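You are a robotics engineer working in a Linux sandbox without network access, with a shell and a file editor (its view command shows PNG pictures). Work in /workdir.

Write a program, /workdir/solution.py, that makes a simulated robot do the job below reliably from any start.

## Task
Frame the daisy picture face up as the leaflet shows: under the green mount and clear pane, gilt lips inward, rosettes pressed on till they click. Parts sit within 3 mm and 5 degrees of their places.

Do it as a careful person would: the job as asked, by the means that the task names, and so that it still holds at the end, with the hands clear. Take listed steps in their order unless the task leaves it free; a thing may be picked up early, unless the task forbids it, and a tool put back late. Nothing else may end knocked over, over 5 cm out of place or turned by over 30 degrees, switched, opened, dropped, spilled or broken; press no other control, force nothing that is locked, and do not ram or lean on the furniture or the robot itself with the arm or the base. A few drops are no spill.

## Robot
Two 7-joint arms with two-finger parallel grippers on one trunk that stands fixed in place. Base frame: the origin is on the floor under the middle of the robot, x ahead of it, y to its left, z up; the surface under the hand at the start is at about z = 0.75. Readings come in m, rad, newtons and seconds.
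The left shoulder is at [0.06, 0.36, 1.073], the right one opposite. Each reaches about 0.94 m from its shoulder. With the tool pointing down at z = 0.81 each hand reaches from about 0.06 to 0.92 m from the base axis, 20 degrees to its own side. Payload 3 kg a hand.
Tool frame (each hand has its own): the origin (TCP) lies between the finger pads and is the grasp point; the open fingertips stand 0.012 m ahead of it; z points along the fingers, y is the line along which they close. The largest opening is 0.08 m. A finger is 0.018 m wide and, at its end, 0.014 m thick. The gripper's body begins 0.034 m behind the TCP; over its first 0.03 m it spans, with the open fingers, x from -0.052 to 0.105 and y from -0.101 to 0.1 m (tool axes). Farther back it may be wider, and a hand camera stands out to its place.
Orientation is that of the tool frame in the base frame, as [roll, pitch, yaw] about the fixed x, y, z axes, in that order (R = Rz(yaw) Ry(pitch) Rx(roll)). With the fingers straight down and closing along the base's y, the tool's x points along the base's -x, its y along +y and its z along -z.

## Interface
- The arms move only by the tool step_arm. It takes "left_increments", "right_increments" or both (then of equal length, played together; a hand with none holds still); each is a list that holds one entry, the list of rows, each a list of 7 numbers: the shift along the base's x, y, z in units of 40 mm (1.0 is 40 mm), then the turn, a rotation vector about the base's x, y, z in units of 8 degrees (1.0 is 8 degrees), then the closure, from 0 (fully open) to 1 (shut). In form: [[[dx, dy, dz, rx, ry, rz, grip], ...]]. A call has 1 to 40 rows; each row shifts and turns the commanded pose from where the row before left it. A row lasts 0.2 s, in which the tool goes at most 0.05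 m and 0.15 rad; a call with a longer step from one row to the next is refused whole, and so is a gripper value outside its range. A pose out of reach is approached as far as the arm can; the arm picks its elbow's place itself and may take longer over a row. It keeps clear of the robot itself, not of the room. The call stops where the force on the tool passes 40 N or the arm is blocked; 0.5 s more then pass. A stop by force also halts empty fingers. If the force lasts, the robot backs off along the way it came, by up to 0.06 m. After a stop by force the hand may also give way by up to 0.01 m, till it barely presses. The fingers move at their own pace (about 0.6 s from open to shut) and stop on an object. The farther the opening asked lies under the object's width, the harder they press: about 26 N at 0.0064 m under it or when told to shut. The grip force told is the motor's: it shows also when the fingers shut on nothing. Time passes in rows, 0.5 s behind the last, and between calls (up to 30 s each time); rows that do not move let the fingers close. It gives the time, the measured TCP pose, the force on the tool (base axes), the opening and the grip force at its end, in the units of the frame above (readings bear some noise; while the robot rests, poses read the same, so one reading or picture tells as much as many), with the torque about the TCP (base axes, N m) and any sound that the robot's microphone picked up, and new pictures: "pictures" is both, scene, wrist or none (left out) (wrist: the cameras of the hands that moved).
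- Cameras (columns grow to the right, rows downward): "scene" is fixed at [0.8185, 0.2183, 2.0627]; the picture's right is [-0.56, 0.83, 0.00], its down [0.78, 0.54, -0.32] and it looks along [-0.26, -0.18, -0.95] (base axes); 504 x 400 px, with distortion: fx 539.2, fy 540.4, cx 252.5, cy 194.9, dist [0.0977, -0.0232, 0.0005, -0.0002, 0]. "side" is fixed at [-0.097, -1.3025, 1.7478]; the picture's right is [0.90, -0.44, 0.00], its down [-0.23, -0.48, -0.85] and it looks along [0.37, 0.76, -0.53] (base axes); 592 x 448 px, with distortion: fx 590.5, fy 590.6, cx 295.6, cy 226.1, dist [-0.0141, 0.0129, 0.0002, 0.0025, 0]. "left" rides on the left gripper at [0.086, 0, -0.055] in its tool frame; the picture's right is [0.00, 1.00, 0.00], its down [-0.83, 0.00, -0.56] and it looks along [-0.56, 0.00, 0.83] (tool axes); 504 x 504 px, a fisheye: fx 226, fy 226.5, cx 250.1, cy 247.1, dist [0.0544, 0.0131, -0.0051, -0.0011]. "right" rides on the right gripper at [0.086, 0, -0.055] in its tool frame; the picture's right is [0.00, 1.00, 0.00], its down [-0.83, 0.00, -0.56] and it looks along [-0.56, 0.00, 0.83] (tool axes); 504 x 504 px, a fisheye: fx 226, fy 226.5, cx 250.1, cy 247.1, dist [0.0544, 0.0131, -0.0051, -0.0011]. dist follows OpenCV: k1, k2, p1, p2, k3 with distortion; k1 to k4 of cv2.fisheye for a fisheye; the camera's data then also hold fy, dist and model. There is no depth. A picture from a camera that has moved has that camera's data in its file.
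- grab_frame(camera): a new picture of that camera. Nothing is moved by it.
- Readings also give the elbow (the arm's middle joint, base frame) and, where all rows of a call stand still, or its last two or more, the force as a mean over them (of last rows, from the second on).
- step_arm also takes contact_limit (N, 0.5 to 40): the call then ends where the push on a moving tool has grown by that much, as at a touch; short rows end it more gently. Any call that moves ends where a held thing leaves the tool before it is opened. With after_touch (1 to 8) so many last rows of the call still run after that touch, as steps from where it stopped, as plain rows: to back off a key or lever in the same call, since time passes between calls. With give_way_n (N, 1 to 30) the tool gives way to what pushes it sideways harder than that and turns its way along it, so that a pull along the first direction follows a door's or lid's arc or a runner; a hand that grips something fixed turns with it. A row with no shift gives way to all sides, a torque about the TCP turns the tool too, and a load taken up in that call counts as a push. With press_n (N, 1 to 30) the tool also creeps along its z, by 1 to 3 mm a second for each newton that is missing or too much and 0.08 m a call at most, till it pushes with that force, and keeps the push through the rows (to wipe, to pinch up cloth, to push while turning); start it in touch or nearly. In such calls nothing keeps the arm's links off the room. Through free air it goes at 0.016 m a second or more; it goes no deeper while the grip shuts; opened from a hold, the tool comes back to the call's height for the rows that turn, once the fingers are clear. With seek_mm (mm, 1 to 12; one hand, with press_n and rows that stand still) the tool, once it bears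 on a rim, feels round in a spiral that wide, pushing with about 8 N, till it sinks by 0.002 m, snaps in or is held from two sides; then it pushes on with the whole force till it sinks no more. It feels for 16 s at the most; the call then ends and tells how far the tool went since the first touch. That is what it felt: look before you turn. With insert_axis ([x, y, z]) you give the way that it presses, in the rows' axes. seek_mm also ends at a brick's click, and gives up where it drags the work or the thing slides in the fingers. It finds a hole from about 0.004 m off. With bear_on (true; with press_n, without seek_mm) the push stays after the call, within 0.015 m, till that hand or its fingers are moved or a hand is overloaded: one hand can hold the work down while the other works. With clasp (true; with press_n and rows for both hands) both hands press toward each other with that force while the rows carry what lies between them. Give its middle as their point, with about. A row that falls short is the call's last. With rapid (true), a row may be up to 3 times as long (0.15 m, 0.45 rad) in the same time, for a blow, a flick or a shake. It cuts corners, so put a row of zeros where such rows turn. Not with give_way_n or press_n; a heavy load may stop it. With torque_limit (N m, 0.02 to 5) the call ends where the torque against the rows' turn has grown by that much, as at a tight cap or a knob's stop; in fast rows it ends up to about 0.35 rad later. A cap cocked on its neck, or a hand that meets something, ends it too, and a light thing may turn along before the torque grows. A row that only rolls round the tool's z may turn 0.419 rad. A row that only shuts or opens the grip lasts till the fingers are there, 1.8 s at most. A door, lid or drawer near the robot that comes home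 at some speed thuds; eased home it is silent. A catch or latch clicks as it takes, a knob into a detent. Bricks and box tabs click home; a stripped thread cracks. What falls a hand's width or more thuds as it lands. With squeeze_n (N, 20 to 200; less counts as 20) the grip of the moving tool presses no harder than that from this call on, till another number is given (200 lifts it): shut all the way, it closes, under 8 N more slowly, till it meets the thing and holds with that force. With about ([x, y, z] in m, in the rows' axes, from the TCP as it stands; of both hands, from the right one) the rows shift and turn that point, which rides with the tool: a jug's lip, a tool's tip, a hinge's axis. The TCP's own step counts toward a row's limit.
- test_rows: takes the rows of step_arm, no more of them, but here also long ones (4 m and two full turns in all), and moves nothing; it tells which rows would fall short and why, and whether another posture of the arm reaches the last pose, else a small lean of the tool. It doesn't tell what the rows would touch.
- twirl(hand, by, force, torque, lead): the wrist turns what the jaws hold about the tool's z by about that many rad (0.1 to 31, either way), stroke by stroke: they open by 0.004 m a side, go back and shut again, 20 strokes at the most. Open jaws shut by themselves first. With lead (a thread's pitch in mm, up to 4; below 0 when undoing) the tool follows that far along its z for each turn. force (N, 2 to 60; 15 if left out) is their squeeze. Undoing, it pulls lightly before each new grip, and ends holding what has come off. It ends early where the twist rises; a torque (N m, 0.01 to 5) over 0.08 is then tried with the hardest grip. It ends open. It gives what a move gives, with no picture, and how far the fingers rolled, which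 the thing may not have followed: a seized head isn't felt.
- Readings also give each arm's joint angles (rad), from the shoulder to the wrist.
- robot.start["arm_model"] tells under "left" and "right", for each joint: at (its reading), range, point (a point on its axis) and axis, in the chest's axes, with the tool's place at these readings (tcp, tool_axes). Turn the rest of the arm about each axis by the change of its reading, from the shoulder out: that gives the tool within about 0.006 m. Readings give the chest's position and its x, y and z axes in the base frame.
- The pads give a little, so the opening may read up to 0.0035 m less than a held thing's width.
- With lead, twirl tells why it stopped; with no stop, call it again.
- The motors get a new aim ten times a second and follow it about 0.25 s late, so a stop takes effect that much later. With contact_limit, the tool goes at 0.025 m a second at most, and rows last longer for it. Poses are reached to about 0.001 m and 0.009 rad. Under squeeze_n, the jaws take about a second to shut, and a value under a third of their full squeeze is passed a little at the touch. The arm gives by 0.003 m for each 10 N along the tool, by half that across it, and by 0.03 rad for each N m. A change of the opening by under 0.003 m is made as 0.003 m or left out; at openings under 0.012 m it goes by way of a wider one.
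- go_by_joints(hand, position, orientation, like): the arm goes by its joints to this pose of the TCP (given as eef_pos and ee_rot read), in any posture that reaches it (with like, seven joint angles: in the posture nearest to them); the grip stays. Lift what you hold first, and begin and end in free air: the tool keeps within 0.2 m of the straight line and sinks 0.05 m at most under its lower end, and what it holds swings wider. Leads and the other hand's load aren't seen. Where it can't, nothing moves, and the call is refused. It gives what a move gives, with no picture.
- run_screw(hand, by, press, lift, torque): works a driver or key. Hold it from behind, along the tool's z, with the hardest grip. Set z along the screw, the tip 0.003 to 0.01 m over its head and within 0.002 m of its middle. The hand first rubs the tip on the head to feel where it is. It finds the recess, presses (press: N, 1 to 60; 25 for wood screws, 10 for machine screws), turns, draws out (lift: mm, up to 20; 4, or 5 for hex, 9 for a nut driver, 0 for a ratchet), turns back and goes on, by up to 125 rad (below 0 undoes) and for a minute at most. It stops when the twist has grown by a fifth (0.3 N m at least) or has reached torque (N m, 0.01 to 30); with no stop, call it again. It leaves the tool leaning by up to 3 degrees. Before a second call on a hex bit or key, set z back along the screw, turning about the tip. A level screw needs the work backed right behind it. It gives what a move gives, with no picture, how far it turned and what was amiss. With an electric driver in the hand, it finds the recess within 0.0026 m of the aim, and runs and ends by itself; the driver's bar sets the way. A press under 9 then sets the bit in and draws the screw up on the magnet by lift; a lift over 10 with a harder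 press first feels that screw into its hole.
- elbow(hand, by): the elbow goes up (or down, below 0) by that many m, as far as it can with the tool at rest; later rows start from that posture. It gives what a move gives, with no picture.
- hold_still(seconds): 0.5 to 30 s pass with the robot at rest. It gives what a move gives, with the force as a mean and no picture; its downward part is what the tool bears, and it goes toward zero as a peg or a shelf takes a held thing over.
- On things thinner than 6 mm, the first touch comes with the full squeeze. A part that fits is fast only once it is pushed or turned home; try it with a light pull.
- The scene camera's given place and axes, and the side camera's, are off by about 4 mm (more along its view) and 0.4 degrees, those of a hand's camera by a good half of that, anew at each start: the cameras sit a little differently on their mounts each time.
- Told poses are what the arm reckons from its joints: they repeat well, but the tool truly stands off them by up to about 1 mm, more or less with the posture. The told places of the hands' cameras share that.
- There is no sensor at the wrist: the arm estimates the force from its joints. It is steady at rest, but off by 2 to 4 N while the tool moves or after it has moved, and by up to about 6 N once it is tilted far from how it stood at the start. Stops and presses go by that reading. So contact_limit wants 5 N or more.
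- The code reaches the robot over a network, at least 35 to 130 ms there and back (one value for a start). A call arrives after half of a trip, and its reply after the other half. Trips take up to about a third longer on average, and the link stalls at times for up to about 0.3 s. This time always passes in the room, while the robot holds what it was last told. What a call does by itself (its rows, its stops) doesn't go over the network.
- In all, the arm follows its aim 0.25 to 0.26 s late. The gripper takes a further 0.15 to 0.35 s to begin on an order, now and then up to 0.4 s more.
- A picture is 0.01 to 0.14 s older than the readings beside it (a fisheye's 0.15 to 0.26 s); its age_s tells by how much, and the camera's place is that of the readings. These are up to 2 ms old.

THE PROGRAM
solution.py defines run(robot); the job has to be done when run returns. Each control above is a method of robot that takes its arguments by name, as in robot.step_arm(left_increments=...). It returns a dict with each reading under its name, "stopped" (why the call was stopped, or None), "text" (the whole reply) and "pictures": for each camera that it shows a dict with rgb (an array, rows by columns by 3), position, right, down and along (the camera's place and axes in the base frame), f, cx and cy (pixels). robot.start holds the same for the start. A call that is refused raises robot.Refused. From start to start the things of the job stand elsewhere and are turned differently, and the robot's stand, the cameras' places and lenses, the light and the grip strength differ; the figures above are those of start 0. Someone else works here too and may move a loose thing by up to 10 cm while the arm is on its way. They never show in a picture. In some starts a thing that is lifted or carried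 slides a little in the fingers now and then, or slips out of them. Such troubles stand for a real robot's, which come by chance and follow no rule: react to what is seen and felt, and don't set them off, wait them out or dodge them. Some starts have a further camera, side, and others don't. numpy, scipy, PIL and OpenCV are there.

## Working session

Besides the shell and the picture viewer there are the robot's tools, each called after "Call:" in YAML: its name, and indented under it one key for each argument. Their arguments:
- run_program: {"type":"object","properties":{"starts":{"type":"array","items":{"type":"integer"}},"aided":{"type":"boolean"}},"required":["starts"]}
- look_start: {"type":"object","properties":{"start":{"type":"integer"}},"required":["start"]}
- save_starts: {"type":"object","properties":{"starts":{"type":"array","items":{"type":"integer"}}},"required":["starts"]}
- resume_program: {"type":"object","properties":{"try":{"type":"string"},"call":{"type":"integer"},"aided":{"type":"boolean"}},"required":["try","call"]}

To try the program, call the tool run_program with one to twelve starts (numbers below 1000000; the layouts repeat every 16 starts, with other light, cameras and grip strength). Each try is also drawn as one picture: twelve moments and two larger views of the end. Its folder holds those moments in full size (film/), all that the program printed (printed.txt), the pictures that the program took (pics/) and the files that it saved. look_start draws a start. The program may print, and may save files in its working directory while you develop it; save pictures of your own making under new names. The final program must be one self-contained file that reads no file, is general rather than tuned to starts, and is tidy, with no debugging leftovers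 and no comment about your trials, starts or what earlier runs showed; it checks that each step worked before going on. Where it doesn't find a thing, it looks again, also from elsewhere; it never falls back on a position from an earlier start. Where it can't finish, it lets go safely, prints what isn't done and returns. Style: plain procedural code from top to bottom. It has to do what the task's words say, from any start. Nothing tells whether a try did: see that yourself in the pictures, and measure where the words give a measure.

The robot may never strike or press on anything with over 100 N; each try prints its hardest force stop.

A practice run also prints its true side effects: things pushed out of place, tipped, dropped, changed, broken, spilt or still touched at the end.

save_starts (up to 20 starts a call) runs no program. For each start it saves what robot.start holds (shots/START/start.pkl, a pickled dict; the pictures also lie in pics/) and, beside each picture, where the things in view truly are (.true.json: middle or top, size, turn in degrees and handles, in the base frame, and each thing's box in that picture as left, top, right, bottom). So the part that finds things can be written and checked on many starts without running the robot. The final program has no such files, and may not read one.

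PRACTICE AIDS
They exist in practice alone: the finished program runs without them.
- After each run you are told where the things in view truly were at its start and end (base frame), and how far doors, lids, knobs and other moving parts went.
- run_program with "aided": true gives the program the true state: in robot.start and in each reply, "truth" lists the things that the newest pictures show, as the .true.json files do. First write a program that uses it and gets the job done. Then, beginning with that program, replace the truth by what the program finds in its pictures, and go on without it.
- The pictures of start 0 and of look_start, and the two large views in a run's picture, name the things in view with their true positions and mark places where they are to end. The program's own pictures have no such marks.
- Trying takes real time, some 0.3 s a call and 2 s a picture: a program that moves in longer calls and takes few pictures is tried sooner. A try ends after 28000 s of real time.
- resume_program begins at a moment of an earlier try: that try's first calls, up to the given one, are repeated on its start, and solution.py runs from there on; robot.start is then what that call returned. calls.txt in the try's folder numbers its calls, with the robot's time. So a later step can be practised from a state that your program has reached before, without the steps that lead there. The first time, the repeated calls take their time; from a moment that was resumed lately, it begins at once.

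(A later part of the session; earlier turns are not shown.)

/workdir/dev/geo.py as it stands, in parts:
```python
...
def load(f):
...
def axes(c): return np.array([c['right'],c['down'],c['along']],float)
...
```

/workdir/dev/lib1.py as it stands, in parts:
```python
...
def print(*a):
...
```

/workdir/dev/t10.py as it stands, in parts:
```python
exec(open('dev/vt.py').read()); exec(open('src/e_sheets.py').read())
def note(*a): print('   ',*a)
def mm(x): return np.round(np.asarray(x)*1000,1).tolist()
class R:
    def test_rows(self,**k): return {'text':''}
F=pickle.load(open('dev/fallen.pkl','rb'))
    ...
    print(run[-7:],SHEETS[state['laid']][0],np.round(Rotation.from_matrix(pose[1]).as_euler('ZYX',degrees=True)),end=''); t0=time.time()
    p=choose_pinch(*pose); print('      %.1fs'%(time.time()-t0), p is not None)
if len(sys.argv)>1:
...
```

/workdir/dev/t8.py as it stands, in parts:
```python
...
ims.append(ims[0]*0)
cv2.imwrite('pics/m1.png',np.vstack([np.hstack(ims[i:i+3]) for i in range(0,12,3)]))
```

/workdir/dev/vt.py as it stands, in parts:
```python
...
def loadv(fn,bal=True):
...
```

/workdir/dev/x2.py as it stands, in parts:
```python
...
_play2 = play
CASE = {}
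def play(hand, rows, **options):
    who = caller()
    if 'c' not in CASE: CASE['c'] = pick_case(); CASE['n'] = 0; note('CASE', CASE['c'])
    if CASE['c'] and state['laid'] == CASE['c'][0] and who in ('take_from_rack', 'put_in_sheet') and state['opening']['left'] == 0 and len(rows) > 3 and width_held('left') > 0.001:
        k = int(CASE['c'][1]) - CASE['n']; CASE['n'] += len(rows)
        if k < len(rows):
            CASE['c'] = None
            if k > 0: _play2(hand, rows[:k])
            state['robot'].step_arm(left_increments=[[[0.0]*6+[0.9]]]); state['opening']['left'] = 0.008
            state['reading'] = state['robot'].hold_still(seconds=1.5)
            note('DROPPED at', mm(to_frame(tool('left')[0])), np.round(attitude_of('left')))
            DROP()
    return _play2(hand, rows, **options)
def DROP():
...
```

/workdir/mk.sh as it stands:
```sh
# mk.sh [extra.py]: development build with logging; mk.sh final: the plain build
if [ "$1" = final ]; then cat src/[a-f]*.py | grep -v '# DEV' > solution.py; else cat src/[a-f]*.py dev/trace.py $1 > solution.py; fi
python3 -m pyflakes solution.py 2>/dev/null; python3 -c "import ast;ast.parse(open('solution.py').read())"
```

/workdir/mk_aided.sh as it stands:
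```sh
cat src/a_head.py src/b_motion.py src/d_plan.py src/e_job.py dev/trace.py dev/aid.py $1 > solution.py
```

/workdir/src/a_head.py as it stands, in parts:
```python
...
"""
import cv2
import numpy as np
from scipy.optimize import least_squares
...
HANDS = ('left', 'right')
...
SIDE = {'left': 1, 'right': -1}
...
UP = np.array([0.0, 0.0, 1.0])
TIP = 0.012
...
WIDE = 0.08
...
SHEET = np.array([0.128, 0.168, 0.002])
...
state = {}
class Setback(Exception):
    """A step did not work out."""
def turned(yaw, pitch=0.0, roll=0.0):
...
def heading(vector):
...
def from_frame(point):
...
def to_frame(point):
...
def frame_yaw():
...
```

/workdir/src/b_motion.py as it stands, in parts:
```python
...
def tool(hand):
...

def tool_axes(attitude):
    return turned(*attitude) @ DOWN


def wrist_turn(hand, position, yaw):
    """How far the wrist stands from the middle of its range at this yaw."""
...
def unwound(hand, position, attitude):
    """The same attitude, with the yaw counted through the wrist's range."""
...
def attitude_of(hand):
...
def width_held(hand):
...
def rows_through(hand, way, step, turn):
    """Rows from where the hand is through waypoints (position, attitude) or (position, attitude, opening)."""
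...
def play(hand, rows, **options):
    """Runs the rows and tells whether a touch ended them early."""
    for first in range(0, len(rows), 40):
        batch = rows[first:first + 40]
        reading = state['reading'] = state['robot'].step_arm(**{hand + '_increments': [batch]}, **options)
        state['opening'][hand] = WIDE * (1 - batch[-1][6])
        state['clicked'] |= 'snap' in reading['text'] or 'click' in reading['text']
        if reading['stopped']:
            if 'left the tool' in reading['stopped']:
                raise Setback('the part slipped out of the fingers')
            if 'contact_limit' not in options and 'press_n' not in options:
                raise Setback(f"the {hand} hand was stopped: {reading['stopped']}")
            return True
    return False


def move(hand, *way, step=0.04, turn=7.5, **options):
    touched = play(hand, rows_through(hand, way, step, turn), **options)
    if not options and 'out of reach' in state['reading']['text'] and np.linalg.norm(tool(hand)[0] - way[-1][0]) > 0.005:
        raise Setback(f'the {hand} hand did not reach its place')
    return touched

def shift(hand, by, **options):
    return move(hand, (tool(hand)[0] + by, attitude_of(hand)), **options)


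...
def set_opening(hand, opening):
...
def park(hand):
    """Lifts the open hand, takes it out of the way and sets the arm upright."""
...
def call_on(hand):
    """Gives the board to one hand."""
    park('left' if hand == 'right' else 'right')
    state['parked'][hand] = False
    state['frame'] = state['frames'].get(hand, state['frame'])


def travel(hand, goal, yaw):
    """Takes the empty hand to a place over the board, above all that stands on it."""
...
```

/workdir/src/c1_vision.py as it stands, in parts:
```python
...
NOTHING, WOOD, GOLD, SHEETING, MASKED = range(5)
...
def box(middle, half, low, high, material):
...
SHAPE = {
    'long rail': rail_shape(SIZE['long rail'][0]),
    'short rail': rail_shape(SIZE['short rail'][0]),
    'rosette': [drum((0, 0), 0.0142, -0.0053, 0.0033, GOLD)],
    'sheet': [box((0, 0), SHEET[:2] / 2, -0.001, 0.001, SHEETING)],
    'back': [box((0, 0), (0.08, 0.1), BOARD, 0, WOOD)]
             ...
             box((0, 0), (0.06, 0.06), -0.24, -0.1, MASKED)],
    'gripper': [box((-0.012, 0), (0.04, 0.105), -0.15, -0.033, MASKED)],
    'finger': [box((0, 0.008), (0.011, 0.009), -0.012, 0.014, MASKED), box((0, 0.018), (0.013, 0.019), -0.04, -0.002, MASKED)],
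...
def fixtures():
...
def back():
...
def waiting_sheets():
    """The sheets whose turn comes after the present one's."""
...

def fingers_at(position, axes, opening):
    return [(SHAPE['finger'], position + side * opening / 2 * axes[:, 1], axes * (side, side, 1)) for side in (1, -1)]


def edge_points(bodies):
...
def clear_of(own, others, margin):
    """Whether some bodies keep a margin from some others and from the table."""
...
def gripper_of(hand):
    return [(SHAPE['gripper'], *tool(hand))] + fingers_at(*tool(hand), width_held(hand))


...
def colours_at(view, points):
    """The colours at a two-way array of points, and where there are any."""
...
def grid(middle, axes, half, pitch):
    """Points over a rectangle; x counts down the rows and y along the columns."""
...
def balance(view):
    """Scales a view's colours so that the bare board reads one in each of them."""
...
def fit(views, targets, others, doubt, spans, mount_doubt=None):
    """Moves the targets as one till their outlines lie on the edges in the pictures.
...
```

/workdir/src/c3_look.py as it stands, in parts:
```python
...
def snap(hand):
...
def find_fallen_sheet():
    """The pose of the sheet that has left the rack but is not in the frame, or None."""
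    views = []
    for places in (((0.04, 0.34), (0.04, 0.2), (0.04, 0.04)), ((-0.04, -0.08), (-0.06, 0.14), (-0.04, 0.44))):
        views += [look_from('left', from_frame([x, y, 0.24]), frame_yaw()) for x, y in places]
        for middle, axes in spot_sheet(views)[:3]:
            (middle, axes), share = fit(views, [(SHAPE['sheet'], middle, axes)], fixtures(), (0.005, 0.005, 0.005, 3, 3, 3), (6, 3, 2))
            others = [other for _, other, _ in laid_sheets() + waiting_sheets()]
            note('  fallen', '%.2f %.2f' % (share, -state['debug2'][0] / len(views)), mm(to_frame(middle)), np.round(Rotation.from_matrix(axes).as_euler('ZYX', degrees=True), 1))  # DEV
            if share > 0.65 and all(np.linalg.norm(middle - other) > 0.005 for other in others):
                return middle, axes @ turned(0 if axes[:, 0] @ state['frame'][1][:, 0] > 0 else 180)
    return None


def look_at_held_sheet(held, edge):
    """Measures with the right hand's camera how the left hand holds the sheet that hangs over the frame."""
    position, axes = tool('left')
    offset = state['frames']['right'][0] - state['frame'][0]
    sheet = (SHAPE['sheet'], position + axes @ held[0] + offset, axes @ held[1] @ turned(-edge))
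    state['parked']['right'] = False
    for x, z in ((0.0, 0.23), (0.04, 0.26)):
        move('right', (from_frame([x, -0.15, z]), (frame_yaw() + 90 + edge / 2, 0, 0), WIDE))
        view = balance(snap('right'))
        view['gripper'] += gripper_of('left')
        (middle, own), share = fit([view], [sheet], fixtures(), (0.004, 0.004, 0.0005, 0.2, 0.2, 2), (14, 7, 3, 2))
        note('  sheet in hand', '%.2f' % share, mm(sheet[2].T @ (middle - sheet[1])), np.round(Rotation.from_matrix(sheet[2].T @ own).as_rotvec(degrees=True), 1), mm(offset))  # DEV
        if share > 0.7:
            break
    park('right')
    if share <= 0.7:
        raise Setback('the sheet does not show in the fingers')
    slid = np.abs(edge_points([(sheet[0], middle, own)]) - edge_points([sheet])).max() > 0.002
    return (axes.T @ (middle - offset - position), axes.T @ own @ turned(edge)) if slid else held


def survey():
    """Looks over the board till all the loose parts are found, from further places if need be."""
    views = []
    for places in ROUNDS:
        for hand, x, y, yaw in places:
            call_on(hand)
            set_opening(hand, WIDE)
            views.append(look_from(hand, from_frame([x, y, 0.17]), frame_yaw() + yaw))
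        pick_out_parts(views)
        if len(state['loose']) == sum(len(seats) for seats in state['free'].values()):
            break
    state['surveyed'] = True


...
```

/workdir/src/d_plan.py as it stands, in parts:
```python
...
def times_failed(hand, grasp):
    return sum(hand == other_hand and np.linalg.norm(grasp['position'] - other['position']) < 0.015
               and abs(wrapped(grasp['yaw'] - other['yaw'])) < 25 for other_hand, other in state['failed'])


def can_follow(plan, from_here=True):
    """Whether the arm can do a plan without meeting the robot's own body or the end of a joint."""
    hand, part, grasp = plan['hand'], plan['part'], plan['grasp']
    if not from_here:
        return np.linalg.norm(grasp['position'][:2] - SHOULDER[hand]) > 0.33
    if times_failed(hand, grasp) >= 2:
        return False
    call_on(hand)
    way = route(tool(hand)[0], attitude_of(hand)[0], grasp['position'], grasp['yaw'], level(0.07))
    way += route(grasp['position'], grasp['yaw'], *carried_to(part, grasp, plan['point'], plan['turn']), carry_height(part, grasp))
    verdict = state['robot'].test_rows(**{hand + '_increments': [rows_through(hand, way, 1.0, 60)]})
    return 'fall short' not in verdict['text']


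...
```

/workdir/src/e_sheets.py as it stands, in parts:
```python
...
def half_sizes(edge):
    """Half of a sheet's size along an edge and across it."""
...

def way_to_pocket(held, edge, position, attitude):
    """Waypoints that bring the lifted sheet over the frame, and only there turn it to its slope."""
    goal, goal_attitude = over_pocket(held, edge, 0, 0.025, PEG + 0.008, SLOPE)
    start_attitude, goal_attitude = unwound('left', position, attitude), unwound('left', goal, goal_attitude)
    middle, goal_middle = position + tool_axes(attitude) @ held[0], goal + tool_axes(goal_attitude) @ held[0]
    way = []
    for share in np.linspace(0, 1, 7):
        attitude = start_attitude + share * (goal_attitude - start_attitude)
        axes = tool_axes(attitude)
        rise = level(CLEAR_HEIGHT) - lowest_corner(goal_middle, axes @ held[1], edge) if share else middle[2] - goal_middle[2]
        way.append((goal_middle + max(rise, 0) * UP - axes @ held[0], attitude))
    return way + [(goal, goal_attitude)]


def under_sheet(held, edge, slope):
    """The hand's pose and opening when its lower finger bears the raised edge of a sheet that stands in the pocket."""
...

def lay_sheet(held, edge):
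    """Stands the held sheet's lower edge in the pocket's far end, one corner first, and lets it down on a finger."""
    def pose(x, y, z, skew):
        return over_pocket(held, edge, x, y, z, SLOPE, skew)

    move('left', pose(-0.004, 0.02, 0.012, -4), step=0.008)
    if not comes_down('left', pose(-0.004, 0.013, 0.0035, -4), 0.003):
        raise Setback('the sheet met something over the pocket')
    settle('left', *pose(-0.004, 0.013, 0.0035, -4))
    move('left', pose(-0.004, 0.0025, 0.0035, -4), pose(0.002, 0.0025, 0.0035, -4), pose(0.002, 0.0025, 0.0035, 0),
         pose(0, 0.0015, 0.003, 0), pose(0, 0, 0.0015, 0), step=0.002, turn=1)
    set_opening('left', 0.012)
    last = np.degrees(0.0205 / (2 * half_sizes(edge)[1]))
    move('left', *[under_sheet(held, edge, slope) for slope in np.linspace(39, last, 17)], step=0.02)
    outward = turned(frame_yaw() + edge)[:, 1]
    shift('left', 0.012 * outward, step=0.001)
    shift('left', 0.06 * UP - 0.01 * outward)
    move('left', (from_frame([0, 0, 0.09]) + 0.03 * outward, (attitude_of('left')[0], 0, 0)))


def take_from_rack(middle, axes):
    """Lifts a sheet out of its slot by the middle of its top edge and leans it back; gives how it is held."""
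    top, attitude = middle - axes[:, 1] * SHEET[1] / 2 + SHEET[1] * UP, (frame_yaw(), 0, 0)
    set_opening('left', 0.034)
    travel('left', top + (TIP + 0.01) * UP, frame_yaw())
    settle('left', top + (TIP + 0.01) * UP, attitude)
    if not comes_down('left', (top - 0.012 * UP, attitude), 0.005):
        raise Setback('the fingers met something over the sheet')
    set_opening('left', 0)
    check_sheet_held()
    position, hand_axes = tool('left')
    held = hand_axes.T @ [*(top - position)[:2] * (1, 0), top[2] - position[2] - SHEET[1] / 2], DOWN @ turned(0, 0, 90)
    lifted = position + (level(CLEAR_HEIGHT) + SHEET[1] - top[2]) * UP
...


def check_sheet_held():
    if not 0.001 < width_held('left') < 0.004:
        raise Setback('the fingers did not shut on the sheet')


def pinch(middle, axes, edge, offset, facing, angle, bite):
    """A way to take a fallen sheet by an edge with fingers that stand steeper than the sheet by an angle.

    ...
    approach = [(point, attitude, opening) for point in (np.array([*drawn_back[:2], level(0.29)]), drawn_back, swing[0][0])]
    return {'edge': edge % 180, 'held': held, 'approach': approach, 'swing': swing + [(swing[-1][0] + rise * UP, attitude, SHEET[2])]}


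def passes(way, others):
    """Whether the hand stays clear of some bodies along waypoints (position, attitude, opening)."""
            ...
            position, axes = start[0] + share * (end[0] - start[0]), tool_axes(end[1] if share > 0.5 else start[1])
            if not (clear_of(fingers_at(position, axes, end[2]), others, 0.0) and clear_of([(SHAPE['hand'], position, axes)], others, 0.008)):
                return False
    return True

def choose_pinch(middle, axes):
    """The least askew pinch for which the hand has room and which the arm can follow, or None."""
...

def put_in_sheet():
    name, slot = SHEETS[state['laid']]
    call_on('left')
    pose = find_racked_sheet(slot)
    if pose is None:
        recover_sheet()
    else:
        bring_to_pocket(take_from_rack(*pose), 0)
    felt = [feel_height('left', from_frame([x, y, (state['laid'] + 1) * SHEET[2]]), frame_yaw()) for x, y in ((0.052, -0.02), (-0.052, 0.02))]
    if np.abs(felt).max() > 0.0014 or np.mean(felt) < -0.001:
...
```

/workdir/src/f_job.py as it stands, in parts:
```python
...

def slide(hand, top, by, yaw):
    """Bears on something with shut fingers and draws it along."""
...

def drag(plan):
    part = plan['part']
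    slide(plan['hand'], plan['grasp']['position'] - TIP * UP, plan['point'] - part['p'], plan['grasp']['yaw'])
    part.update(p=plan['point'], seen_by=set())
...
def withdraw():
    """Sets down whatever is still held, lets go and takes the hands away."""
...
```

```bash
cd /workdir && cat >> dev/t10.py <<'E'
if len(sys.argv)>1:
  for run,pose in F.items():
    if run[-2:] not in sys.argv[1:]: continue
    d=pickle.load(open(sorted(glob.glob(run+'/*_DROP.pkl'))[-1],'rb')); state.update(d['state'],reading=d['reading'],robot=R(),failed=[])
    names=['cleats+rack','leaflet','back','board']+['waiting']*len(waiting_sheets())+['self']
    room=fixtures()+[back(),(SHAPE['board'],*state['frame'])]+waiting_sheets()+[(SHAPE['sheet'],*pose)]
    print(run)
    for edge in (0,90,180):
      for facing in (1,-1):
        for angle in (0,24,40,48,56,64):
            plan=pinch(pose[0],pose[1]@turned(edge),edge,0,facing,angle,0.022); p,a,o=plan['approach'][-1]; ax=tool_axes(a)
            if ax[2,2]>-0.55 or abs(wrist_turn('left',p,a[0]))>160: continue
            print(' ',edge,facing,angle,np.round(a),mm(to_frame(p)),'F',[n for n,b in zip(names,room) if not clear_of(fingers_at(p,ax,o),[b],0)],'H',[n for n,b in zip(names,room) if not clear_of([(SHAPE['hand'],p,ax)],[b],0.008)])
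E
python3 dev/t10.py 17 28 | tail -n +13 | cut -c1-200
```

```text
runs/015_start17
  0 1 40 [ -0.  -0. -51.] [-6.2, 257.8, 41.7] F ['self'] H ['cleats+rack', 'leaflet', 'back', 'board', 'self']
  0 1 48 [ -0.  -0. -43.] [-6.2, 255.1, 43.0] F ['self'] H ['cleats+rack']
  0 1 56 [ -0.  -0. -35.] [-6.2, 252.3, 43.7] F ['self'] H ['cleats+rack']
  0 1 64 [ -0.  -0. -27.] [-6.2, 249.5, 43.9] F ['self'] H []
  0 -1 40 [180.   0.  51.] [-6.2, 257.8, 41.7] F ['self'] H ['cleats+rack', 'leaflet', 'back', 'board', 'self']
  0 -1 48 [180.   0.  43.] [-6.2, 255.1, 43.0] F ['self'] H ['cleats+rack']
  0 -1 56 [180.   0.  35.] [-6.2, 252.3, 43.7] F ['self'] H ['cleats+rack']
  0 -1 64 [180.   0.  27.] [-6.2, 249.5, 43.9] F ['self'] H []
  90 1 40 [ 90.   1. -50.] [-52.9, 191.1, 43.1] F ['cleats+rack', 'self'] H ['cleats+rack', 'leaflet', 'back', 'board', 'self']
  90 1 48 [ 90.   1. -42.] [-50.2, 191.2, 44.3] F ['cleats+rack', 'self'] H ['board']
  90 1 56 [ 90.   1. -34.] [-47.4, 191.2, 45.0] F ['cleats+rack', 'self'] H []
  90 1 64 [ 90.   1. -26.] [-44.6, 191.2, 45.1] F ['cleats+rack', 'self'] H []
  90 -1 40 [-90.  -1.  50.] [-52.9, 191.1, 43.1] F ['cleats+rack', 'self'] H ['cleats+rack', 'leaflet', 'back', 'board', 'self']
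  90 -1 48 [-90.  -1.  42.] [-50.2, 191.2, 44.3] F ['cleats+rack', 'self'] H ['board']
  90 -1 56 [-90.  -1.  34.] [-47.4, 191.2, 45.0] F ['cleats+rack', 'self'] H []
  90 -1 64 [-90.  -1.  26.] [-44.6, 191.2, 45.1] F ['cleats+rack', 'self'] H []
  180 1 40 [180.   0. -49.] [-6.2, 124.5, 44.8] F ['self'] H ['back', 'board']
  180 1 48 [180.   0. -41.] [-6.2, 127.2, 46.0] F ['self'] H ['back']
  180 1 56 [180.   0. -33.] [-6.2, 130.0, 46.6] F ['self'] H []
  180 1 64 [180.   0. -25.] [-6.2, 132.8, 46.6] F ['self'] H []
  180 -1 40 [-0. -0. 49.] [-6.2, 124.5, 44.8] F ['self'] H ['back', 'board']
  180 -1 48 [-0. -0. 41.] [-6.2, 127.2, 46.0] F ['self'] H ['back']
  180 -1 56 [-0. -0. 33.] [-6.2, 130.0, 46.6] F ['self'] H []
  180 -1 64 [-0. -0. 25.] [-6.2, 132.8, 46.6] F ['self'] H []
runs/015_start28
  0 1 24 [ -0.  -0. -35.] [-10.0, 237.8, 82.1] F ['waiting', 'waiting', 'self'] H ['waiting', 'waiting']
  0 1 40 [ -0.  -0. -19.] [-10.0, 231.8, 83.4] F ['waiting', 'self'] H ['waiting', 'waiting']
  0 1 48 [ -0.  -0. -11.] [-10.1, 228.8, 83.1] F ['waiting', 'self'] H ['waiting', 'waiting']
  0 1 56 [-0. -0. -3.] [-10.1, 226.1, 82.2] F ['waiting', 'self'] H ['waiting', 'waiting']
  0 1 64 [-0. -0.  5.] [-10.1, 223.7, 80.9] F ['waiting', 'self'] H ['waiting', 'waiting']
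  0 -1 24 [180.   0.  35.] [-10.0, 237.8, 82.1] F ['waiting', 'waiting', 'self'] H ['waiting', 'waiting']
  0 -1 40 [180.   0.  19.] [-10.0, 231.8, 83.4] F ['waiting', 'self'] H ['waiting', 'waiting']
  0 -1 48 [180.   0.  11.] [-10.1, 228.8, 83.1] F ['waiting', 'self'] H ['waiting', 'waiting']
  0 -1 56 [180.   0.   3.] [-10.1, 226.1, 82.2] F ['waiting', 'self'] H ['waiting', 'waiting']
  0 -1 64 [180.   0.  -5.] [-10.1, 223.7, 80.9] F ['waiting', 'self'] H ['waiting', 'waiting']
  90 -1 40 [-90.  31.  50.] [-56.7, 174.6, 49.2] F ['self'] H ['cleats+rack', 'leaflet', 'back', 'board', 'waiting', 'waiting', 'self']
  90 -1 48 [-90.  31.  42.] [-54.0, 173.9, 50.3] F ['self'] H ['cleats+rack', 'leaflet', 'back', 'board', 'waiting', 'waiting', 'self']
  90 -1 56 [-90.  31.  34.] [-51.2, 173.6, 50.9] F ['self'] H ['board', 'waiting']
  90 -1 64 [-90.  31.  26.] [-48.4, 173.5, 51.0] F ['self'] H ['waiting']
```

```bash
cd /workdir && python3 - <<'E'
import re
s=open('src/e_sheets.py').read()
def rep(a,b,n=1):
    global s
    assert s.count(a)==n,(a,s.count(a)); s=s.replace(a,b)
rep("def way_to_pocket(held, edge,","def way_to_pocket(hand, held, edge,")
rep("unwound('left', position, attitude), unwound('left', goal, goal_attitude)","unwound(hand, position, attitude), unwound(hand, goal, goal_attitude)")
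a=s.index('def lay_sheet'); b=s.index('def take_from_rack')
s=s[:a]+s[a:b].replace("'left'","hand").replace("def lay_sheet(held","def lay_sheet(hand, held")+s[b:]
rep("    check_sheet_held()\n    position","    check_sheet_held('left')\n    position")
rep("def check_sheet_held():\n    if not 0.001 < width_held('left')","def check_sheet_held(hand):\n    if not 0.001 < width_held(hand)")
rep("    return {'edge': edge % 180, 'held': held,","    return {'held': held,")
a=s.index('def choose_pinch'); b=s.index('def put_in_sheet')
s=s[:a]+'''def pinches(middle, axes):
    """The pinches for which the hand has room, least askew first, each with a hand and the pocket's edge to go to."""
    room = fixtures() + [back(), (SHAPE['board'], *state['frame'])] + waiting_sheets()
    options = [(edge, share * half_sizes(edge)[0], facing, angle, bite) for edge in (0, 90, 180, 270) for share in (0, 0.3, -0.3, 0.6, -0.6)
               for facing in (1, -1) for angle in range(0, 66, 8) for bite in (0.022, 0.012)]
    for edge, *option in sorted(options, key=lambda option: option[3] + 300 * abs(option[1]) - 1500 * option[4]):
        plan = pinch(middle, axes @ turned(edge), edge, *option)
        position, attitude, _ = plan['swing'][0]
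        plan['grasp'] = {'position': position, 'yaw': attitude[0]}
        if tool_axes(attitude)[2, 2] > -0.55 or not passes(plan['approach'][::-1], room) or not passes(plan['swing'], room):
            continue
        for hand, goal in (('left', 0), ('right', 90), ('left', 90), ('right', 180)):
            fitting = (edge - goal) % (360 if state['laid'] == 0 else 180) == 0
            if fitting and abs(wrist_turn(hand, position, attitude[0])) < 160 and not times_failed(hand, plan['grasp']):
                laying = [(*pose, SHEET[2]) for pose in way_to_pocket(hand, plan['held'], goal, *plan['swing'][-1][:2])]
                laying += [under_sheet(plan['held'], goal, slope) for slope in (39, 15)]
                if passes(plan['swing'][-1:] + laying, room):
                    yield dict(plan, hand=hand, edge=goal, way=plan['approach'] + plan['swing'] + laying, option=(edge, option))


def take_fallen(plan):
    hand, measured_in = plan['hand'], state['frame'][0]
    call_on(hand)
    offset = state['frame'][0] - measured_in
    high, near, at_edge = ((position + offset, *rest) for position, *rest in plan['approach'])
    move(hand, high)
    if move(hand, near, at_edge, step=0.005, contact_limit=9) and np.linalg.norm(tool(hand)[0] - at_edge[0]) > 0.003:
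        move(hand, near, high)
        raise Setback('the fingers met something beside the sheet')
    set_opening(hand, 0)
    note('  jam', mm(width_held(hand)), 'vs', mm(plan['swing'][0][2]), state['reading'][hand + '_contact_force'])  # DEV
    move(hand, *[(position + offset, attitude) for position, attitude, _ in plan['swing'][1:]], step=0.008)
    check_sheet_held(hand)


def bring_to_pocket(hand, held, edge):
    move(hand, *way_to_pocket(hand, held, edge, tool(hand)[0], attitude_of(hand)), step=0.02, turn=4)
    lay_sheet(hand, look_at_held_sheet(hand, held, edge), edge)


def recover_sheet():
    """Brings a sheet that has fallen into the pocket, unless it lies there already."""
    pose = find_fallen_sheet()
    if pose is None:
        return
    if np.linalg.norm(to_frame(pose[0])[:2]) < 0.05:
        raise SystemExit
    park('left')
    for plan in islice(pinches(*pose), 25):
        if arm_follows(plan['hand'], plan['way']):
            note('  pinch', plan['hand'], plan['edge'], plan['option'], np.round(plan['swing'][0][1]))  # DEV
            state['failed'].append((plan['hand'], plan['grasp']))
            take_fallen(plan)
            bring_to_pocket(plan['hand'], plan['held'], plan['edge'])
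            return
    raise SystemExit


'''+s[b:]
rep("bring_to_pocket(take_from_rack(*pose), 0)","bring_to_pocket('left', take_from_rack(*pose), 0)")
open('src/e_sheets.py','w').write(s)
s=open('src/a_head.py').read(); rep("import cv2\n","from itertools import islice\n\nimport cv2\n"); open('src/a_head.py','w').write(s)
s=open('src/d_plan.py').read()
rep("""    verdict = state['robot'].test_rows(**{hand + '_increments': [rows_through(hand, way, 1.0, 60)]})
    return 'fall short' not in verdict['text']
""","""    return arm_follows(hand, way)
""")
open('src/d_plan.py','w').write(s)
s=open('src/b_motion.py').read()
rep("def shift(hand","""def arm_follows(hand, way):
    verdict = state['robot'].test_rows(**{hand + '_increments': [rows_through(hand, way, 1.0, 60)]})
    return 'fall short' not in verdict['text']


def shift(hand""")
open('src/b_motion.py','w').write(s)
s=open('src/c3_look.py').read()
a=s.index('def look_at_held_sheet'); b=s.index('def survey')
s=s[:a]+'''def look_at_held_sheet(hand, held, edge):
    """Measures with the other hand's camera how a hand holds the sheet that hangs over the frame."""
    (position, axes), other = tool(hand), other_hand(hand)
    offset = state['frames'][other][0] - state['frame'][0]
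    sheet = (SHAPE['sheet'], position + axes @ held[0] + offset, axes @ held[1] @ turned(-edge))
    state['parked'][other] = False
    for x, z in ((0.0, 0.23), (0.04, 0.26)):
        move(other, (from_frame([x, 0.15 * SIDE[other], z]), (frame_yaw() - SIDE[other] * (90 + edge % 180 / 2), 0, 0), WIDE))
        view = balance(snap(other))
        view['gripper'] += gripper_of(hand)
        (middle, own), share = fit([view], [sheet], fixtures(), (0.004, 0.004, 0.0005, 0.2, 0.2, 2), (14, 7, 3, 2))
        note('  sheet in hand', '%.2f' % share, mm(sheet[2].T @ (middle - sheet[1])), np.round(Rotation.from_matrix(sheet[2].T @ own).as_rotvec(degrees=True), 1), mm(offset))  # DEV
        if share > 0.55:
            break
    park(other)
    if share <= 0.55:
        raise Setback('the sheet does not show in the fingers')
    slid = np.abs(edge_points([(sheet[0], middle, own)]) - edge_points([sheet])).max() > 0.002
    return (axes.T @ (middle - offset - position), axes.T @ own @ turned(edge)) if slid else held


'''+s[b:]
open('src/c3_look.py','w').write(s)
s=open('src/b_motion.py').read()
rep("    park('left' if hand == 'right' else 'right')","    park(other_hand(hand))")
rep("def tool_axes","def other_hand(hand):\n    return 'left' if hand == 'right' else 'right'\n\n\ndef tool_axes")
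open('src/b_motion.py','w').write(s)
s=open('src/d_plan.py').read()
rep("hand == other_hand and","hand == tried and"); rep("for other_hand, other in","for tried, other in")
open('src/d_plan.py','w').write(s)
s=open('dev/t10.py').read()
rep("    p=choose_pinch(*pose); print('      %.1fs'%(time.time()-t0), p is not None)","    P=list(islice(pinches(*pose),3)); print('      %.1fs'%(time.time()-t0), *['\\n      %s %d %s %s'%(p['hand'],p['edge'],np.round([p['option'][0],*p['option'][1]],3),np.round(p['swing'][0][1])) for p in P])")
open('dev/t10.py','w').write(s)
E
python3 dev/t10.py
```

```text
start14 mount [ 0.  0. 65.]      0.6s 
      left 0 [0.    0.    1.    0.    0.012] [  0.   0. -25.] 
      right 180 [0.    0.    1.    0.    0.012] [  0.   0. -25.] 
      left 0 [ 0.     0.    -1.     0.     0.012] [-180.   -0.   25.]
start15 mount [ 0.  9. 10.]      0.8s 
      right 90 [90.    -0.025  1.    56.     0.022] [ 89. -10. -25.] 
      left 90 [90.    -0.025  1.    56.     0.022] [ 89. -10. -25.] 
      left 90 [90.    -0.025 -1.    56.     0.022] [-91.  10.  25.]
start16 mount [-0. -0. 51.]      2.1s 
      right 90 [90.     0.     1.    64.     0.022] [ 90. -51. -26.] 
      left 90 [90.     0.     1.    64.     0.022] [ 90. -51. -26.] 
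      left 90 [90.     0.    -1.    64.     0.022] [-90.  51.  26.]
start17 pane [-0. -0. -1.]      1.0s 
      left 0 [180.      0.      1.     56.      0.022] [180.   0. -33.] 
      right 180 [180.      0.      1.     56.      0.022] [180.   0. -33.] 
      left 0 [180.      0.     -1.     56.      0.022] [-0. -0. 33.]
start19 pane [ -0.   0. -17.]      0.9s 
      left 0 [180.      0.      1.     56.      0.022] [180.  -0. -17.] 
      right 180 [180.      0.      1.     56.      0.022] [180.  -0. -17.] 
      left 0 [180.      0.     -1.     56.      0.022] [-0.  0. 17.]
start20 picture [-0. -0. 64.]      3.6s
start21 pane [ 11.   4. -20.]      0.9s 
      left 0 [180.      0.      1.     48.      0.022] [-169.   -4.  -22.] 
      right 180 [180.      0.      1.     48.      0.022] [-169.   -4.  -22.] 
      left 0 [180.      0.     -1.     48.      0.022] [11.  4. 22.]
start23 picture [-9. -0. 32.]      1.0s
start24 pane [ 0.  0. -5.]      1.3s
start27 picture [-6.  7. 10.]      0.8s 
      right 90 [90.     0.     1.    48.     0.022] [ 83.  -9. -35.] 
      left 90 [90.     0.    -1.    48.     0.022] [-97.   9.  35.] 
      right 90 [90.     0.025  1.    48.     0.022] [ 83.  -9. -35.]
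start28 picture [-0. -0. 31.]      1.0s 
      right 90 [90.     0.025  1.    48.     0.022] [ 90. -31. -42.] 
      right 90 [90.     0.025  1.    56.     0.022] [ 90. -31. -34.] 
      right 90 [90.     0.05   1.    40.     0.012] [ 90. -31. -50.]
```

```bash
cd /workdir && cat > dev/t11.py <<'E'
exec(open('dev/vt.py').read())
f=sorted(glob.glob('runs/015_start19/*_DROP.pkl'))[2]; d=pickle.load(open(f,'rb')); state.update(d['state']); v=loadv(f,False)
p,A=tool('left'); ims=[]
for x in (0.009,-0.009):
    pts=grid(p+A@[x,0.055,-0.015],np.column_stack([A[:,2],A[:,1],A[:,0]]),(0.035,0.03),0.0002)
    c,_=colours_at(v,pts); im=np.clip(c[...,::-1]*1.3,0,255).astype(np.uint8).copy()
    for z in range(-50,21,10): r=int((z+50)*5); cv2.line(im,(0,r),(300,r),(0,255,255),1); cv2.putText(im,str(z),(0,r-2),0,0.4,(0,0,255))
    for y in range(-10,41,10): q=int((y+40.1-25)*5); cv2.line(im,(q,0),(q,350),(0,255,255),1); cv2.putText(im,str(y),(q+2,345),0,0.4,(0,0,255))
    ims.append(im)
cv2.imwrite('pics/m1.png',np.hstack(ims))
E
python3 dev/t11.py
```

```text
(no output)
```

View /workdir/pics/m1.png

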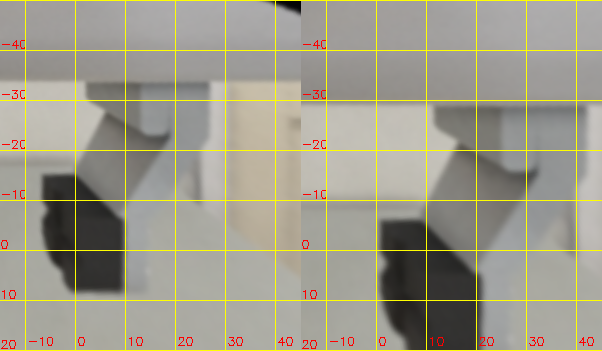

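```bash
cd /workdir && python3 - <<'E'
def sub(f,a,b):
    s=open(f).read(); assert s.count(a)==1,(f,a,s.count(a)); open(f,'w').write(s.replace(a,b))
sub('src/c1_vision.py',"""    'gripper': [""","""    'jaw': [box((0, thick / 2), (0.01, thick / 2), -0.034, end, MASKED) for thick, end in ((0.015, TIP), (0.021, -0.004), (0.028, -0.013))],
    'gripper': [""")
sub('src/c1_vision.py',"""def fingers_at(position, axes, opening):
    return [(SHAPE['finger'], position""","""def fingers_at(shape, position, axes, opening):
    return [(shape, position""")
sub('src/c1_vision.py',"fingers_at(*tool(hand), width_held(hand))","fingers_at(SHAPE['finger'], *tool(hand), width_held(hand))")
sub('src/e_sheets.py',"""            if not (clear_of(fingers_at(position, axes, end[2]), others, 0.0) and clear_of([(SHAPE['hand'], position, axes)], others, 0.008)):
""","""            jaws = fingers_at(SHAPE['jaw'], position, axes, end[2])
            if not (clear_of(jaws, others, 0.001) and clear_of([(SHAPE['hand'], position, axes)], others, 0.006)):
""")
E
sed -i "s/fingers_at(p,ax,o),\[b\],0)/fingers_at(SHAPE['jaw'],p,ax,o),[b],0.001)/; s/edge,0,facing,angle,0.022/edge,OFF,facing,angle,BITE/; s/^if len(sys.argv)>1:/if len(sys.argv)>1:\n  OFF,BITE=map(float,sys.argv[1:3])/; s/for edge in (0,90,180):/for edge in (0,90):/; s/for facing in (1,-1):/for facing in (1,):/; s/ or abs(wrist_turn('left',p,a\[0\]))>160//" dev/t10.py; python3 dev/t10.py 0.025 0.012 20 23 | cut -c1-200 | grep -v "^      \(left\|right\)"
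```

```text
start14 mount [ 0.  0. 65.]      0.8s 
start15 mount [ 0.  9. 10.]      0.8s 
start16 mount [-0. -0. 51.]      2.5s 
start17 pane [-0. -0. -1.]      0.8s 
start19 pane [ -0.   0. -17.]      0.9s 
start20 picture [-0. -0. 64.]      1.2s 
start21 pane [ 11.   4. -20.]      1.0s 
start23 picture [-9. -0. 32.]      1.2s 
start24 pane [ 0.  0. -5.]      1.4s
start27 picture [-6.  7. 10.]      0.9s 
start28 picture [-0. -0. 31.]      0.9s 
runs/015_start20
  0 1 0 [ -0.  -0. -26.] [14.2, 264.2, 179.2] F [] H []
  0 1 24 [-0. -0. -2.] [14.1, 256.9, 180.5] F [] H []
  0 1 40 [-0. -0. 14.] [14.1, 252.3, 179.1] F ['self'] H []
  0 1 48 [-0. -0. 22.] [14.1, 250.3, 177.9] F ['self'] H []
  0 1 56 [-0. -0. 30.] [14.1, 248.6, 176.3] F ['self'] H []
  0 1 64 [-0. -0. 38.] [14.1, 247.3, 174.6] F ['self'] H []
runs/015_start23
  0 1 24 [ -9.  -0. -34.] [42.9, 247.1, 89.9] F ['waiting', 'waiting'] H ['waiting', 'waiting']
  0 1 40 [ -9.  -0. -18.] [42.2, 242.5, 91.2] F ['waiting', 'self'] H ['waiting', 'waiting']
  0 1 48 [ -9.  -0. -10.] [41.8, 240.2, 91.2] F ['waiting', 'self'] H ['waiting', 'waiting']
  0 1 56 [-9. -0. -2.] [41.4, 238.0, 90.8] F ['waiting', 'self'] H ['waiting', 'waiting']
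  0 1 64 [-9. -0.  6.] [41.1, 235.9, 90.0] F ['waiting', 'self'] H ['waiting', 'waiting']
  90 1 48 [ 81. -32. -43.] [-45.6, 209.8, 63.2] F ['self'] H ['waiting']
  90 1 56 [ 81. -32. -35.] [-43.6, 209.0, 63.9] F ['self'] H ['waiting']
  90 1 64 [ 81. -32. -27.] [-41.5, 208.4, 64.3] F ['self'] H ['waiting']
```

```bash
cd /workdir && python3 - <<'E'
s=open('src/e_sheets.py').read()
def rep(a,b,n=1):
    global s
    assert s.count(a)==n,(a,s.count(a)); s=s.replace(a,b)
rep("""    room = fixtures() + [back(), (SHAPE['board'], *state['frame'])] + waiting_sheets()
    options""","""    room = around_sheets()
    options""")
rep("def pinches(middle","""def around_sheets():
    return fixtures() + [back(), (SHAPE['board'], *state['frame'])] + waiting_sheets()


def pinches(middle""")
a=s.index('def recover_sheet'); b=s.index('def put_in_sheet')
s=s[:a]+'''def nudges(middle, axes):
    """Ways to slide a fallen sheet, with both fingertips on its lowest edge, till an edge can be pinched."""
    room = around_sheets()
    edge = max((0, 90, 180, 270), key=lambda edge: -(axes @ turned(edge))[2, 1] * half_sizes(edge)[1])
    outward = (axes @ turned(edge))[:, 1]
    spot = middle + (half_sizes(edge)[1] - 0.01) * outward
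    for distance in (0.025, 0.045, 0.07):
        for direction in (180, 90, -90, 135, -135, 0, 45, -45):
            by = distance * axes @ turned(direction)[:, 0]
            swept = [(SHAPE['sheet'], middle + share * by + 0.002 * axes[:, 2], axes) for share in (0.3, 0.65, 1)]
            if to_frame(middle + by)[0] < -0.08 or not clear_of(swept, room, -0.0005) or next(pinches(middle + by, axes), None) is None:
                continue
            for hand, yaw in ((hand, heading(outward) + turn) for hand in HANDS for turn in (180, 0)):
                way = [(spot + step + (TIP + 0.006) * UP, (yaw, 0, 0), 0.04) for step in (0.2 * UP, 0 * UP, by * (1, 1, 0))]
                grasp = {'position': spot + by, 'yaw': yaw}
                if (abs(wrist_turn(hand, spot, yaw)) < 150 and not times_failed(hand, grasp) and passes(way, room)
                        and clear_of([(SHAPE['hand'], way[1][0], tool_axes(way[1][1]))], [(SHAPE['sheet'], middle, axes)], 0.004)):
                    yield {'hand': hand, 'way': way, 'grasp': grasp, 'spot': spot, 'by': by * (1, 1, 0)}


def first_feasible(plans):
    """The first of some plans that the arm can follow; it is not tried a second time."""
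    for plan in islice(plans, 25):
        if arm_follows(plan['hand'], plan['way']):
            state['failed'].append((plan['hand'], plan['grasp']))
            return plan
    return None


def recover_sheet():
    """Brings a sheet that has fallen into the pocket, unless it lies there already."""
    for _ in range(4):
        pose = find_fallen_sheet()
        if pose is None or np.linalg.norm(to_frame(pose[0]) - [0, 0, state['laid'] * SHEET[2]]) < 0.004:
            return
        park('left')
        plan = first_feasible(pinches(*pose))
        if plan:
            note('  pinch', plan['hand'], plan['edge'], np.round([plan['option'][0], *plan['option'][1]], 3), np.round(plan['swing'][0][1]))  # DEV
            take_fallen(plan)
            bring_to_pocket(plan['hand'], plan['held'], plan['edge'])
            return
        plan = first_feasible(nudges(*pose))
        if plan is None:
            raise Setback('there is no way to take the fallen sheet')
        note('  nudge', plan['hand'], mm(plan['by']), round(plan['grasp']['yaw']))  # DEV
        slide(plan['hand'], plan['spot'], plan['by'], plan['grasp']['yaw'], 0.04)


'''+s[b:]
rep("""    felt = [feel""","""    call_on('left')
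    felt = [feel""")
open('src/e_sheets.py','w').write(s)

s=open('src/f_job.py').read()
a=s.index('def slide'); b=s.index('def drag(')
s=s[:a]+s[b:]
rep("plan['point'] - part['p'], plan['grasp']['yaw'])","plan['point'] - part['p'], plan['grasp']['yaw'], 0)")
open('src/f_job.py','w').write(s)
s=open('src/b_motion.py').read()
s=s.rstrip('\n')+'''


def slide(hand, top, by, yaw, opening):
    """Bears on something with the fingertips and draws it along."""
    call_on(hand)
    set_opening(hand, opening)
    travel(hand, top + (TIP + 0.025) * UP, yaw)
    move(hand, (top + (TIP - 0.01) * UP, (yaw, 0, 0)), step=0.0015, contact_limit=5)
    shift(hand, by, step=0.004, press_n=5)
    shift(hand, 0.03 * UP, step=0.012)


'''
open('src/b_motion.py','w').write(s)
s=open('src/c3_look.py').read()
rep('''    views = []
    for places in (((0.04, 0.34)''','''    call_on('left')
    set_opening('left', WIDE)
    views = []
    for places in (((0.04, 0.34)''')
open('src/c3_look.py','w').write(s)

s=open('dev/x2.py').read()
s=s[:s.index('            DROP()')]+'''            raise Setback('the part slipped out of the fingers')
    return _play2(hand, rows, **options)
_put = put_in_sheet
def put_in_sheet():
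    _put()
    if CASE['c'] is None: note('RECOVERED'); print('RECOVERED'); withdraw(); raise SystemExit
_run = run
def run(robot):
    try: _run(robot)
    except SystemExit: pass
'''
s=s.replace("('take_from_rack', 'put_in_sheet')","('take_from_rack', 'bring_to_pocket', 'lay_sheet')")
open('dev/x2.py','w').write(s)
E
cat >> dev/t10.py <<'E'
for run,pose in F.items():
    if run[-2:] not in ('23','24'): continue
    d=pickle.load(open(sorted(glob.glob(run+'/*_DROP.pkl'))[-1],'rb')); state.update(d['state'],reading=d['reading'],robot=R(),failed=[]); t0=time.time()
    print(run,[(p['hand'],mm(p['by']),round(p['grasp']['yaw'])) for p in islice(nudges(*pose),3)],time.time()-t0)
E
python3 dev/t10.py | tail -2; head -c 300 src/c1_vision.py | head -3; tail -c 100 src/a_head.py; rm -f dev/cases/*; i=10; for c in 0_6 0_8 0_12 0_16 1_9 1_15 2_8 2_18; do touch dev/cases/${i}_$c; i=$((i+1)); done; sh mk.sh dev/x2.py
```

```text
runs/015_start23 [] 0.009136438369750977
runs/015_start24 [] 0.004106760025024414
# ---------------------------------------------------------------- shapes
# A shape is a list of convex solids, each of one material. A body is a shape at a pose.


            for kind, seats in SEATS.items() for seat in seats if seat not in state['free'][kind]]
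```

```bash
cd /workdir && python3 - <<'E'
s=open('src/e_sheets.py').read()
s=s.replace("or not clear_of(swept, room, -0.0005) or","or not clear_of(swept, fixtures() + [back()], -0.001) or")
open('src/e_sheets.py','w').write(s)
E
python3 dev/t10.py | tail -2; sh mk.sh dev/x2.py
```

```text
runs/015_start23 [('right', [3.2, 21.0, 0.0], 81), ('right', [-15.2, 17.6, 0.0], 81), ('right', [19.7, 12.1, 0.0], 81)] 2.741241931915283
runs/015_start24 [] 2.9698472023010254
```

```bash
cd /workdir && cat > dev/t12.py <<'E'
exec(open('dev/t10.py').read().split('for run,pose')[0])
run='runs/015_start23'; m,A=F[run]
d=pickle.load(open(sorted(glob.glob(run+'/*_DROP.pkl'))[-1],'rb')); state.update(d['state'],reading=d['reading'],robot=R(),failed=[])
print(mm(to_frame(m+np.array([[x*0.064,y*0.084,0] for x in (1,-1) for y in (1,-1)])@A.T)))
names=['cleats+rack','leaflet','back','board']+['waiting']*2
for dist in (0.025,0.045):
  for direction in (180,-135,-90):
    by=dist*A@turned(direction)[:,0]
    print(dist,direction,[n for n,b in zip(names,around_sheets()) if not clear_of([(SHAPE['sheet'],m+by+0.002*A[:,2],A)],[b],-0.001)],[(p['hand'],np.round([p['option'][0],*p['option'][1]],3)) for p in islice(pinches(m+by,A),1)])
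E
python3 dev/t12.py
```

```text
[[82.3, 246.3, 85.3], [60.4, 105.6, -3.8], [-44.1, 266.6, 84.3], [-65.9, 125.8, -4.7]]
0.025 180 ['cleats+rack'] [('right', array([90.   ,  0.025,  1.   , 48.   ,  0.022]))]
0.025 -135 ['board'] [('right', array([90.   ,  0.025,  1.   , 56.   ,  0.022]))]
0.025 -90 ['board'] []
0.045 180 [] [('right', array([90.   ,  0.025,  1.   , 48.   ,  0.022]))]
0.045 -135 ['cleats+rack', 'leaflet', 'back', 'board', 'waiting', 'waiting'] [('right', array([90.   ,  0.05 ,  1.   , 48.   ,  0.022]))]
0.045 -90 ['cleats+rack', 'leaflet', 'back', 'board', 'waiting', 'waiting'] []
```

```bash
cd /workdir && python3 - <<'E'
s=open('src/e_sheets.py').read()
a=s.index("            by = distance * axes"); b=s.index("            for hand, yaw in ((hand")
s=s[:a]+'''            by = distance * turned(heading(axes[:, 0]) + direction)[:, 0]
            slid = middle + by + max(0, -by @ axes[:, 2] / axes[2, 2]) * UP
            onto_others = to_frame(slid)[1] > to_frame(middle)[1] + 0.005 and not clear_of([(SHAPE['sheet'], slid, axes)], waiting_sheets(), 0)
            if to_frame(slid)[0] < -0.08 or onto_others or next(pinches(slid, axes), None) is None:
                continue
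'''+s[b:]
s=s.replace("by * (1, 1, 0)","by")
open('src/e_sheets.py','w').write(s)
E
python3 dev/t10.py | tail -2; sh mk.sh dev/x2.py; ls dev/cases
```

```text
runs/015_start23 [('right', [-24.7, 3.9, 0.0], 81), ('right', [-3.9, -24.7, -0.0], 81), ('right', [-20.2, -14.7, -0.0], 81)] 1.5628798007965088
runs/015_start24 [('left', [-31.7, -32.0, -0.0], 270), ('left', [-31.7, -32.0, -0.0], 90), ('right', [-31.7, -32.0, -0.0], 90)] 13.152654886245728
10_0_6
11_0_8
12_0_12
13_0_16
14_1_9
15_1_15
16_2_8
17_2_18
```

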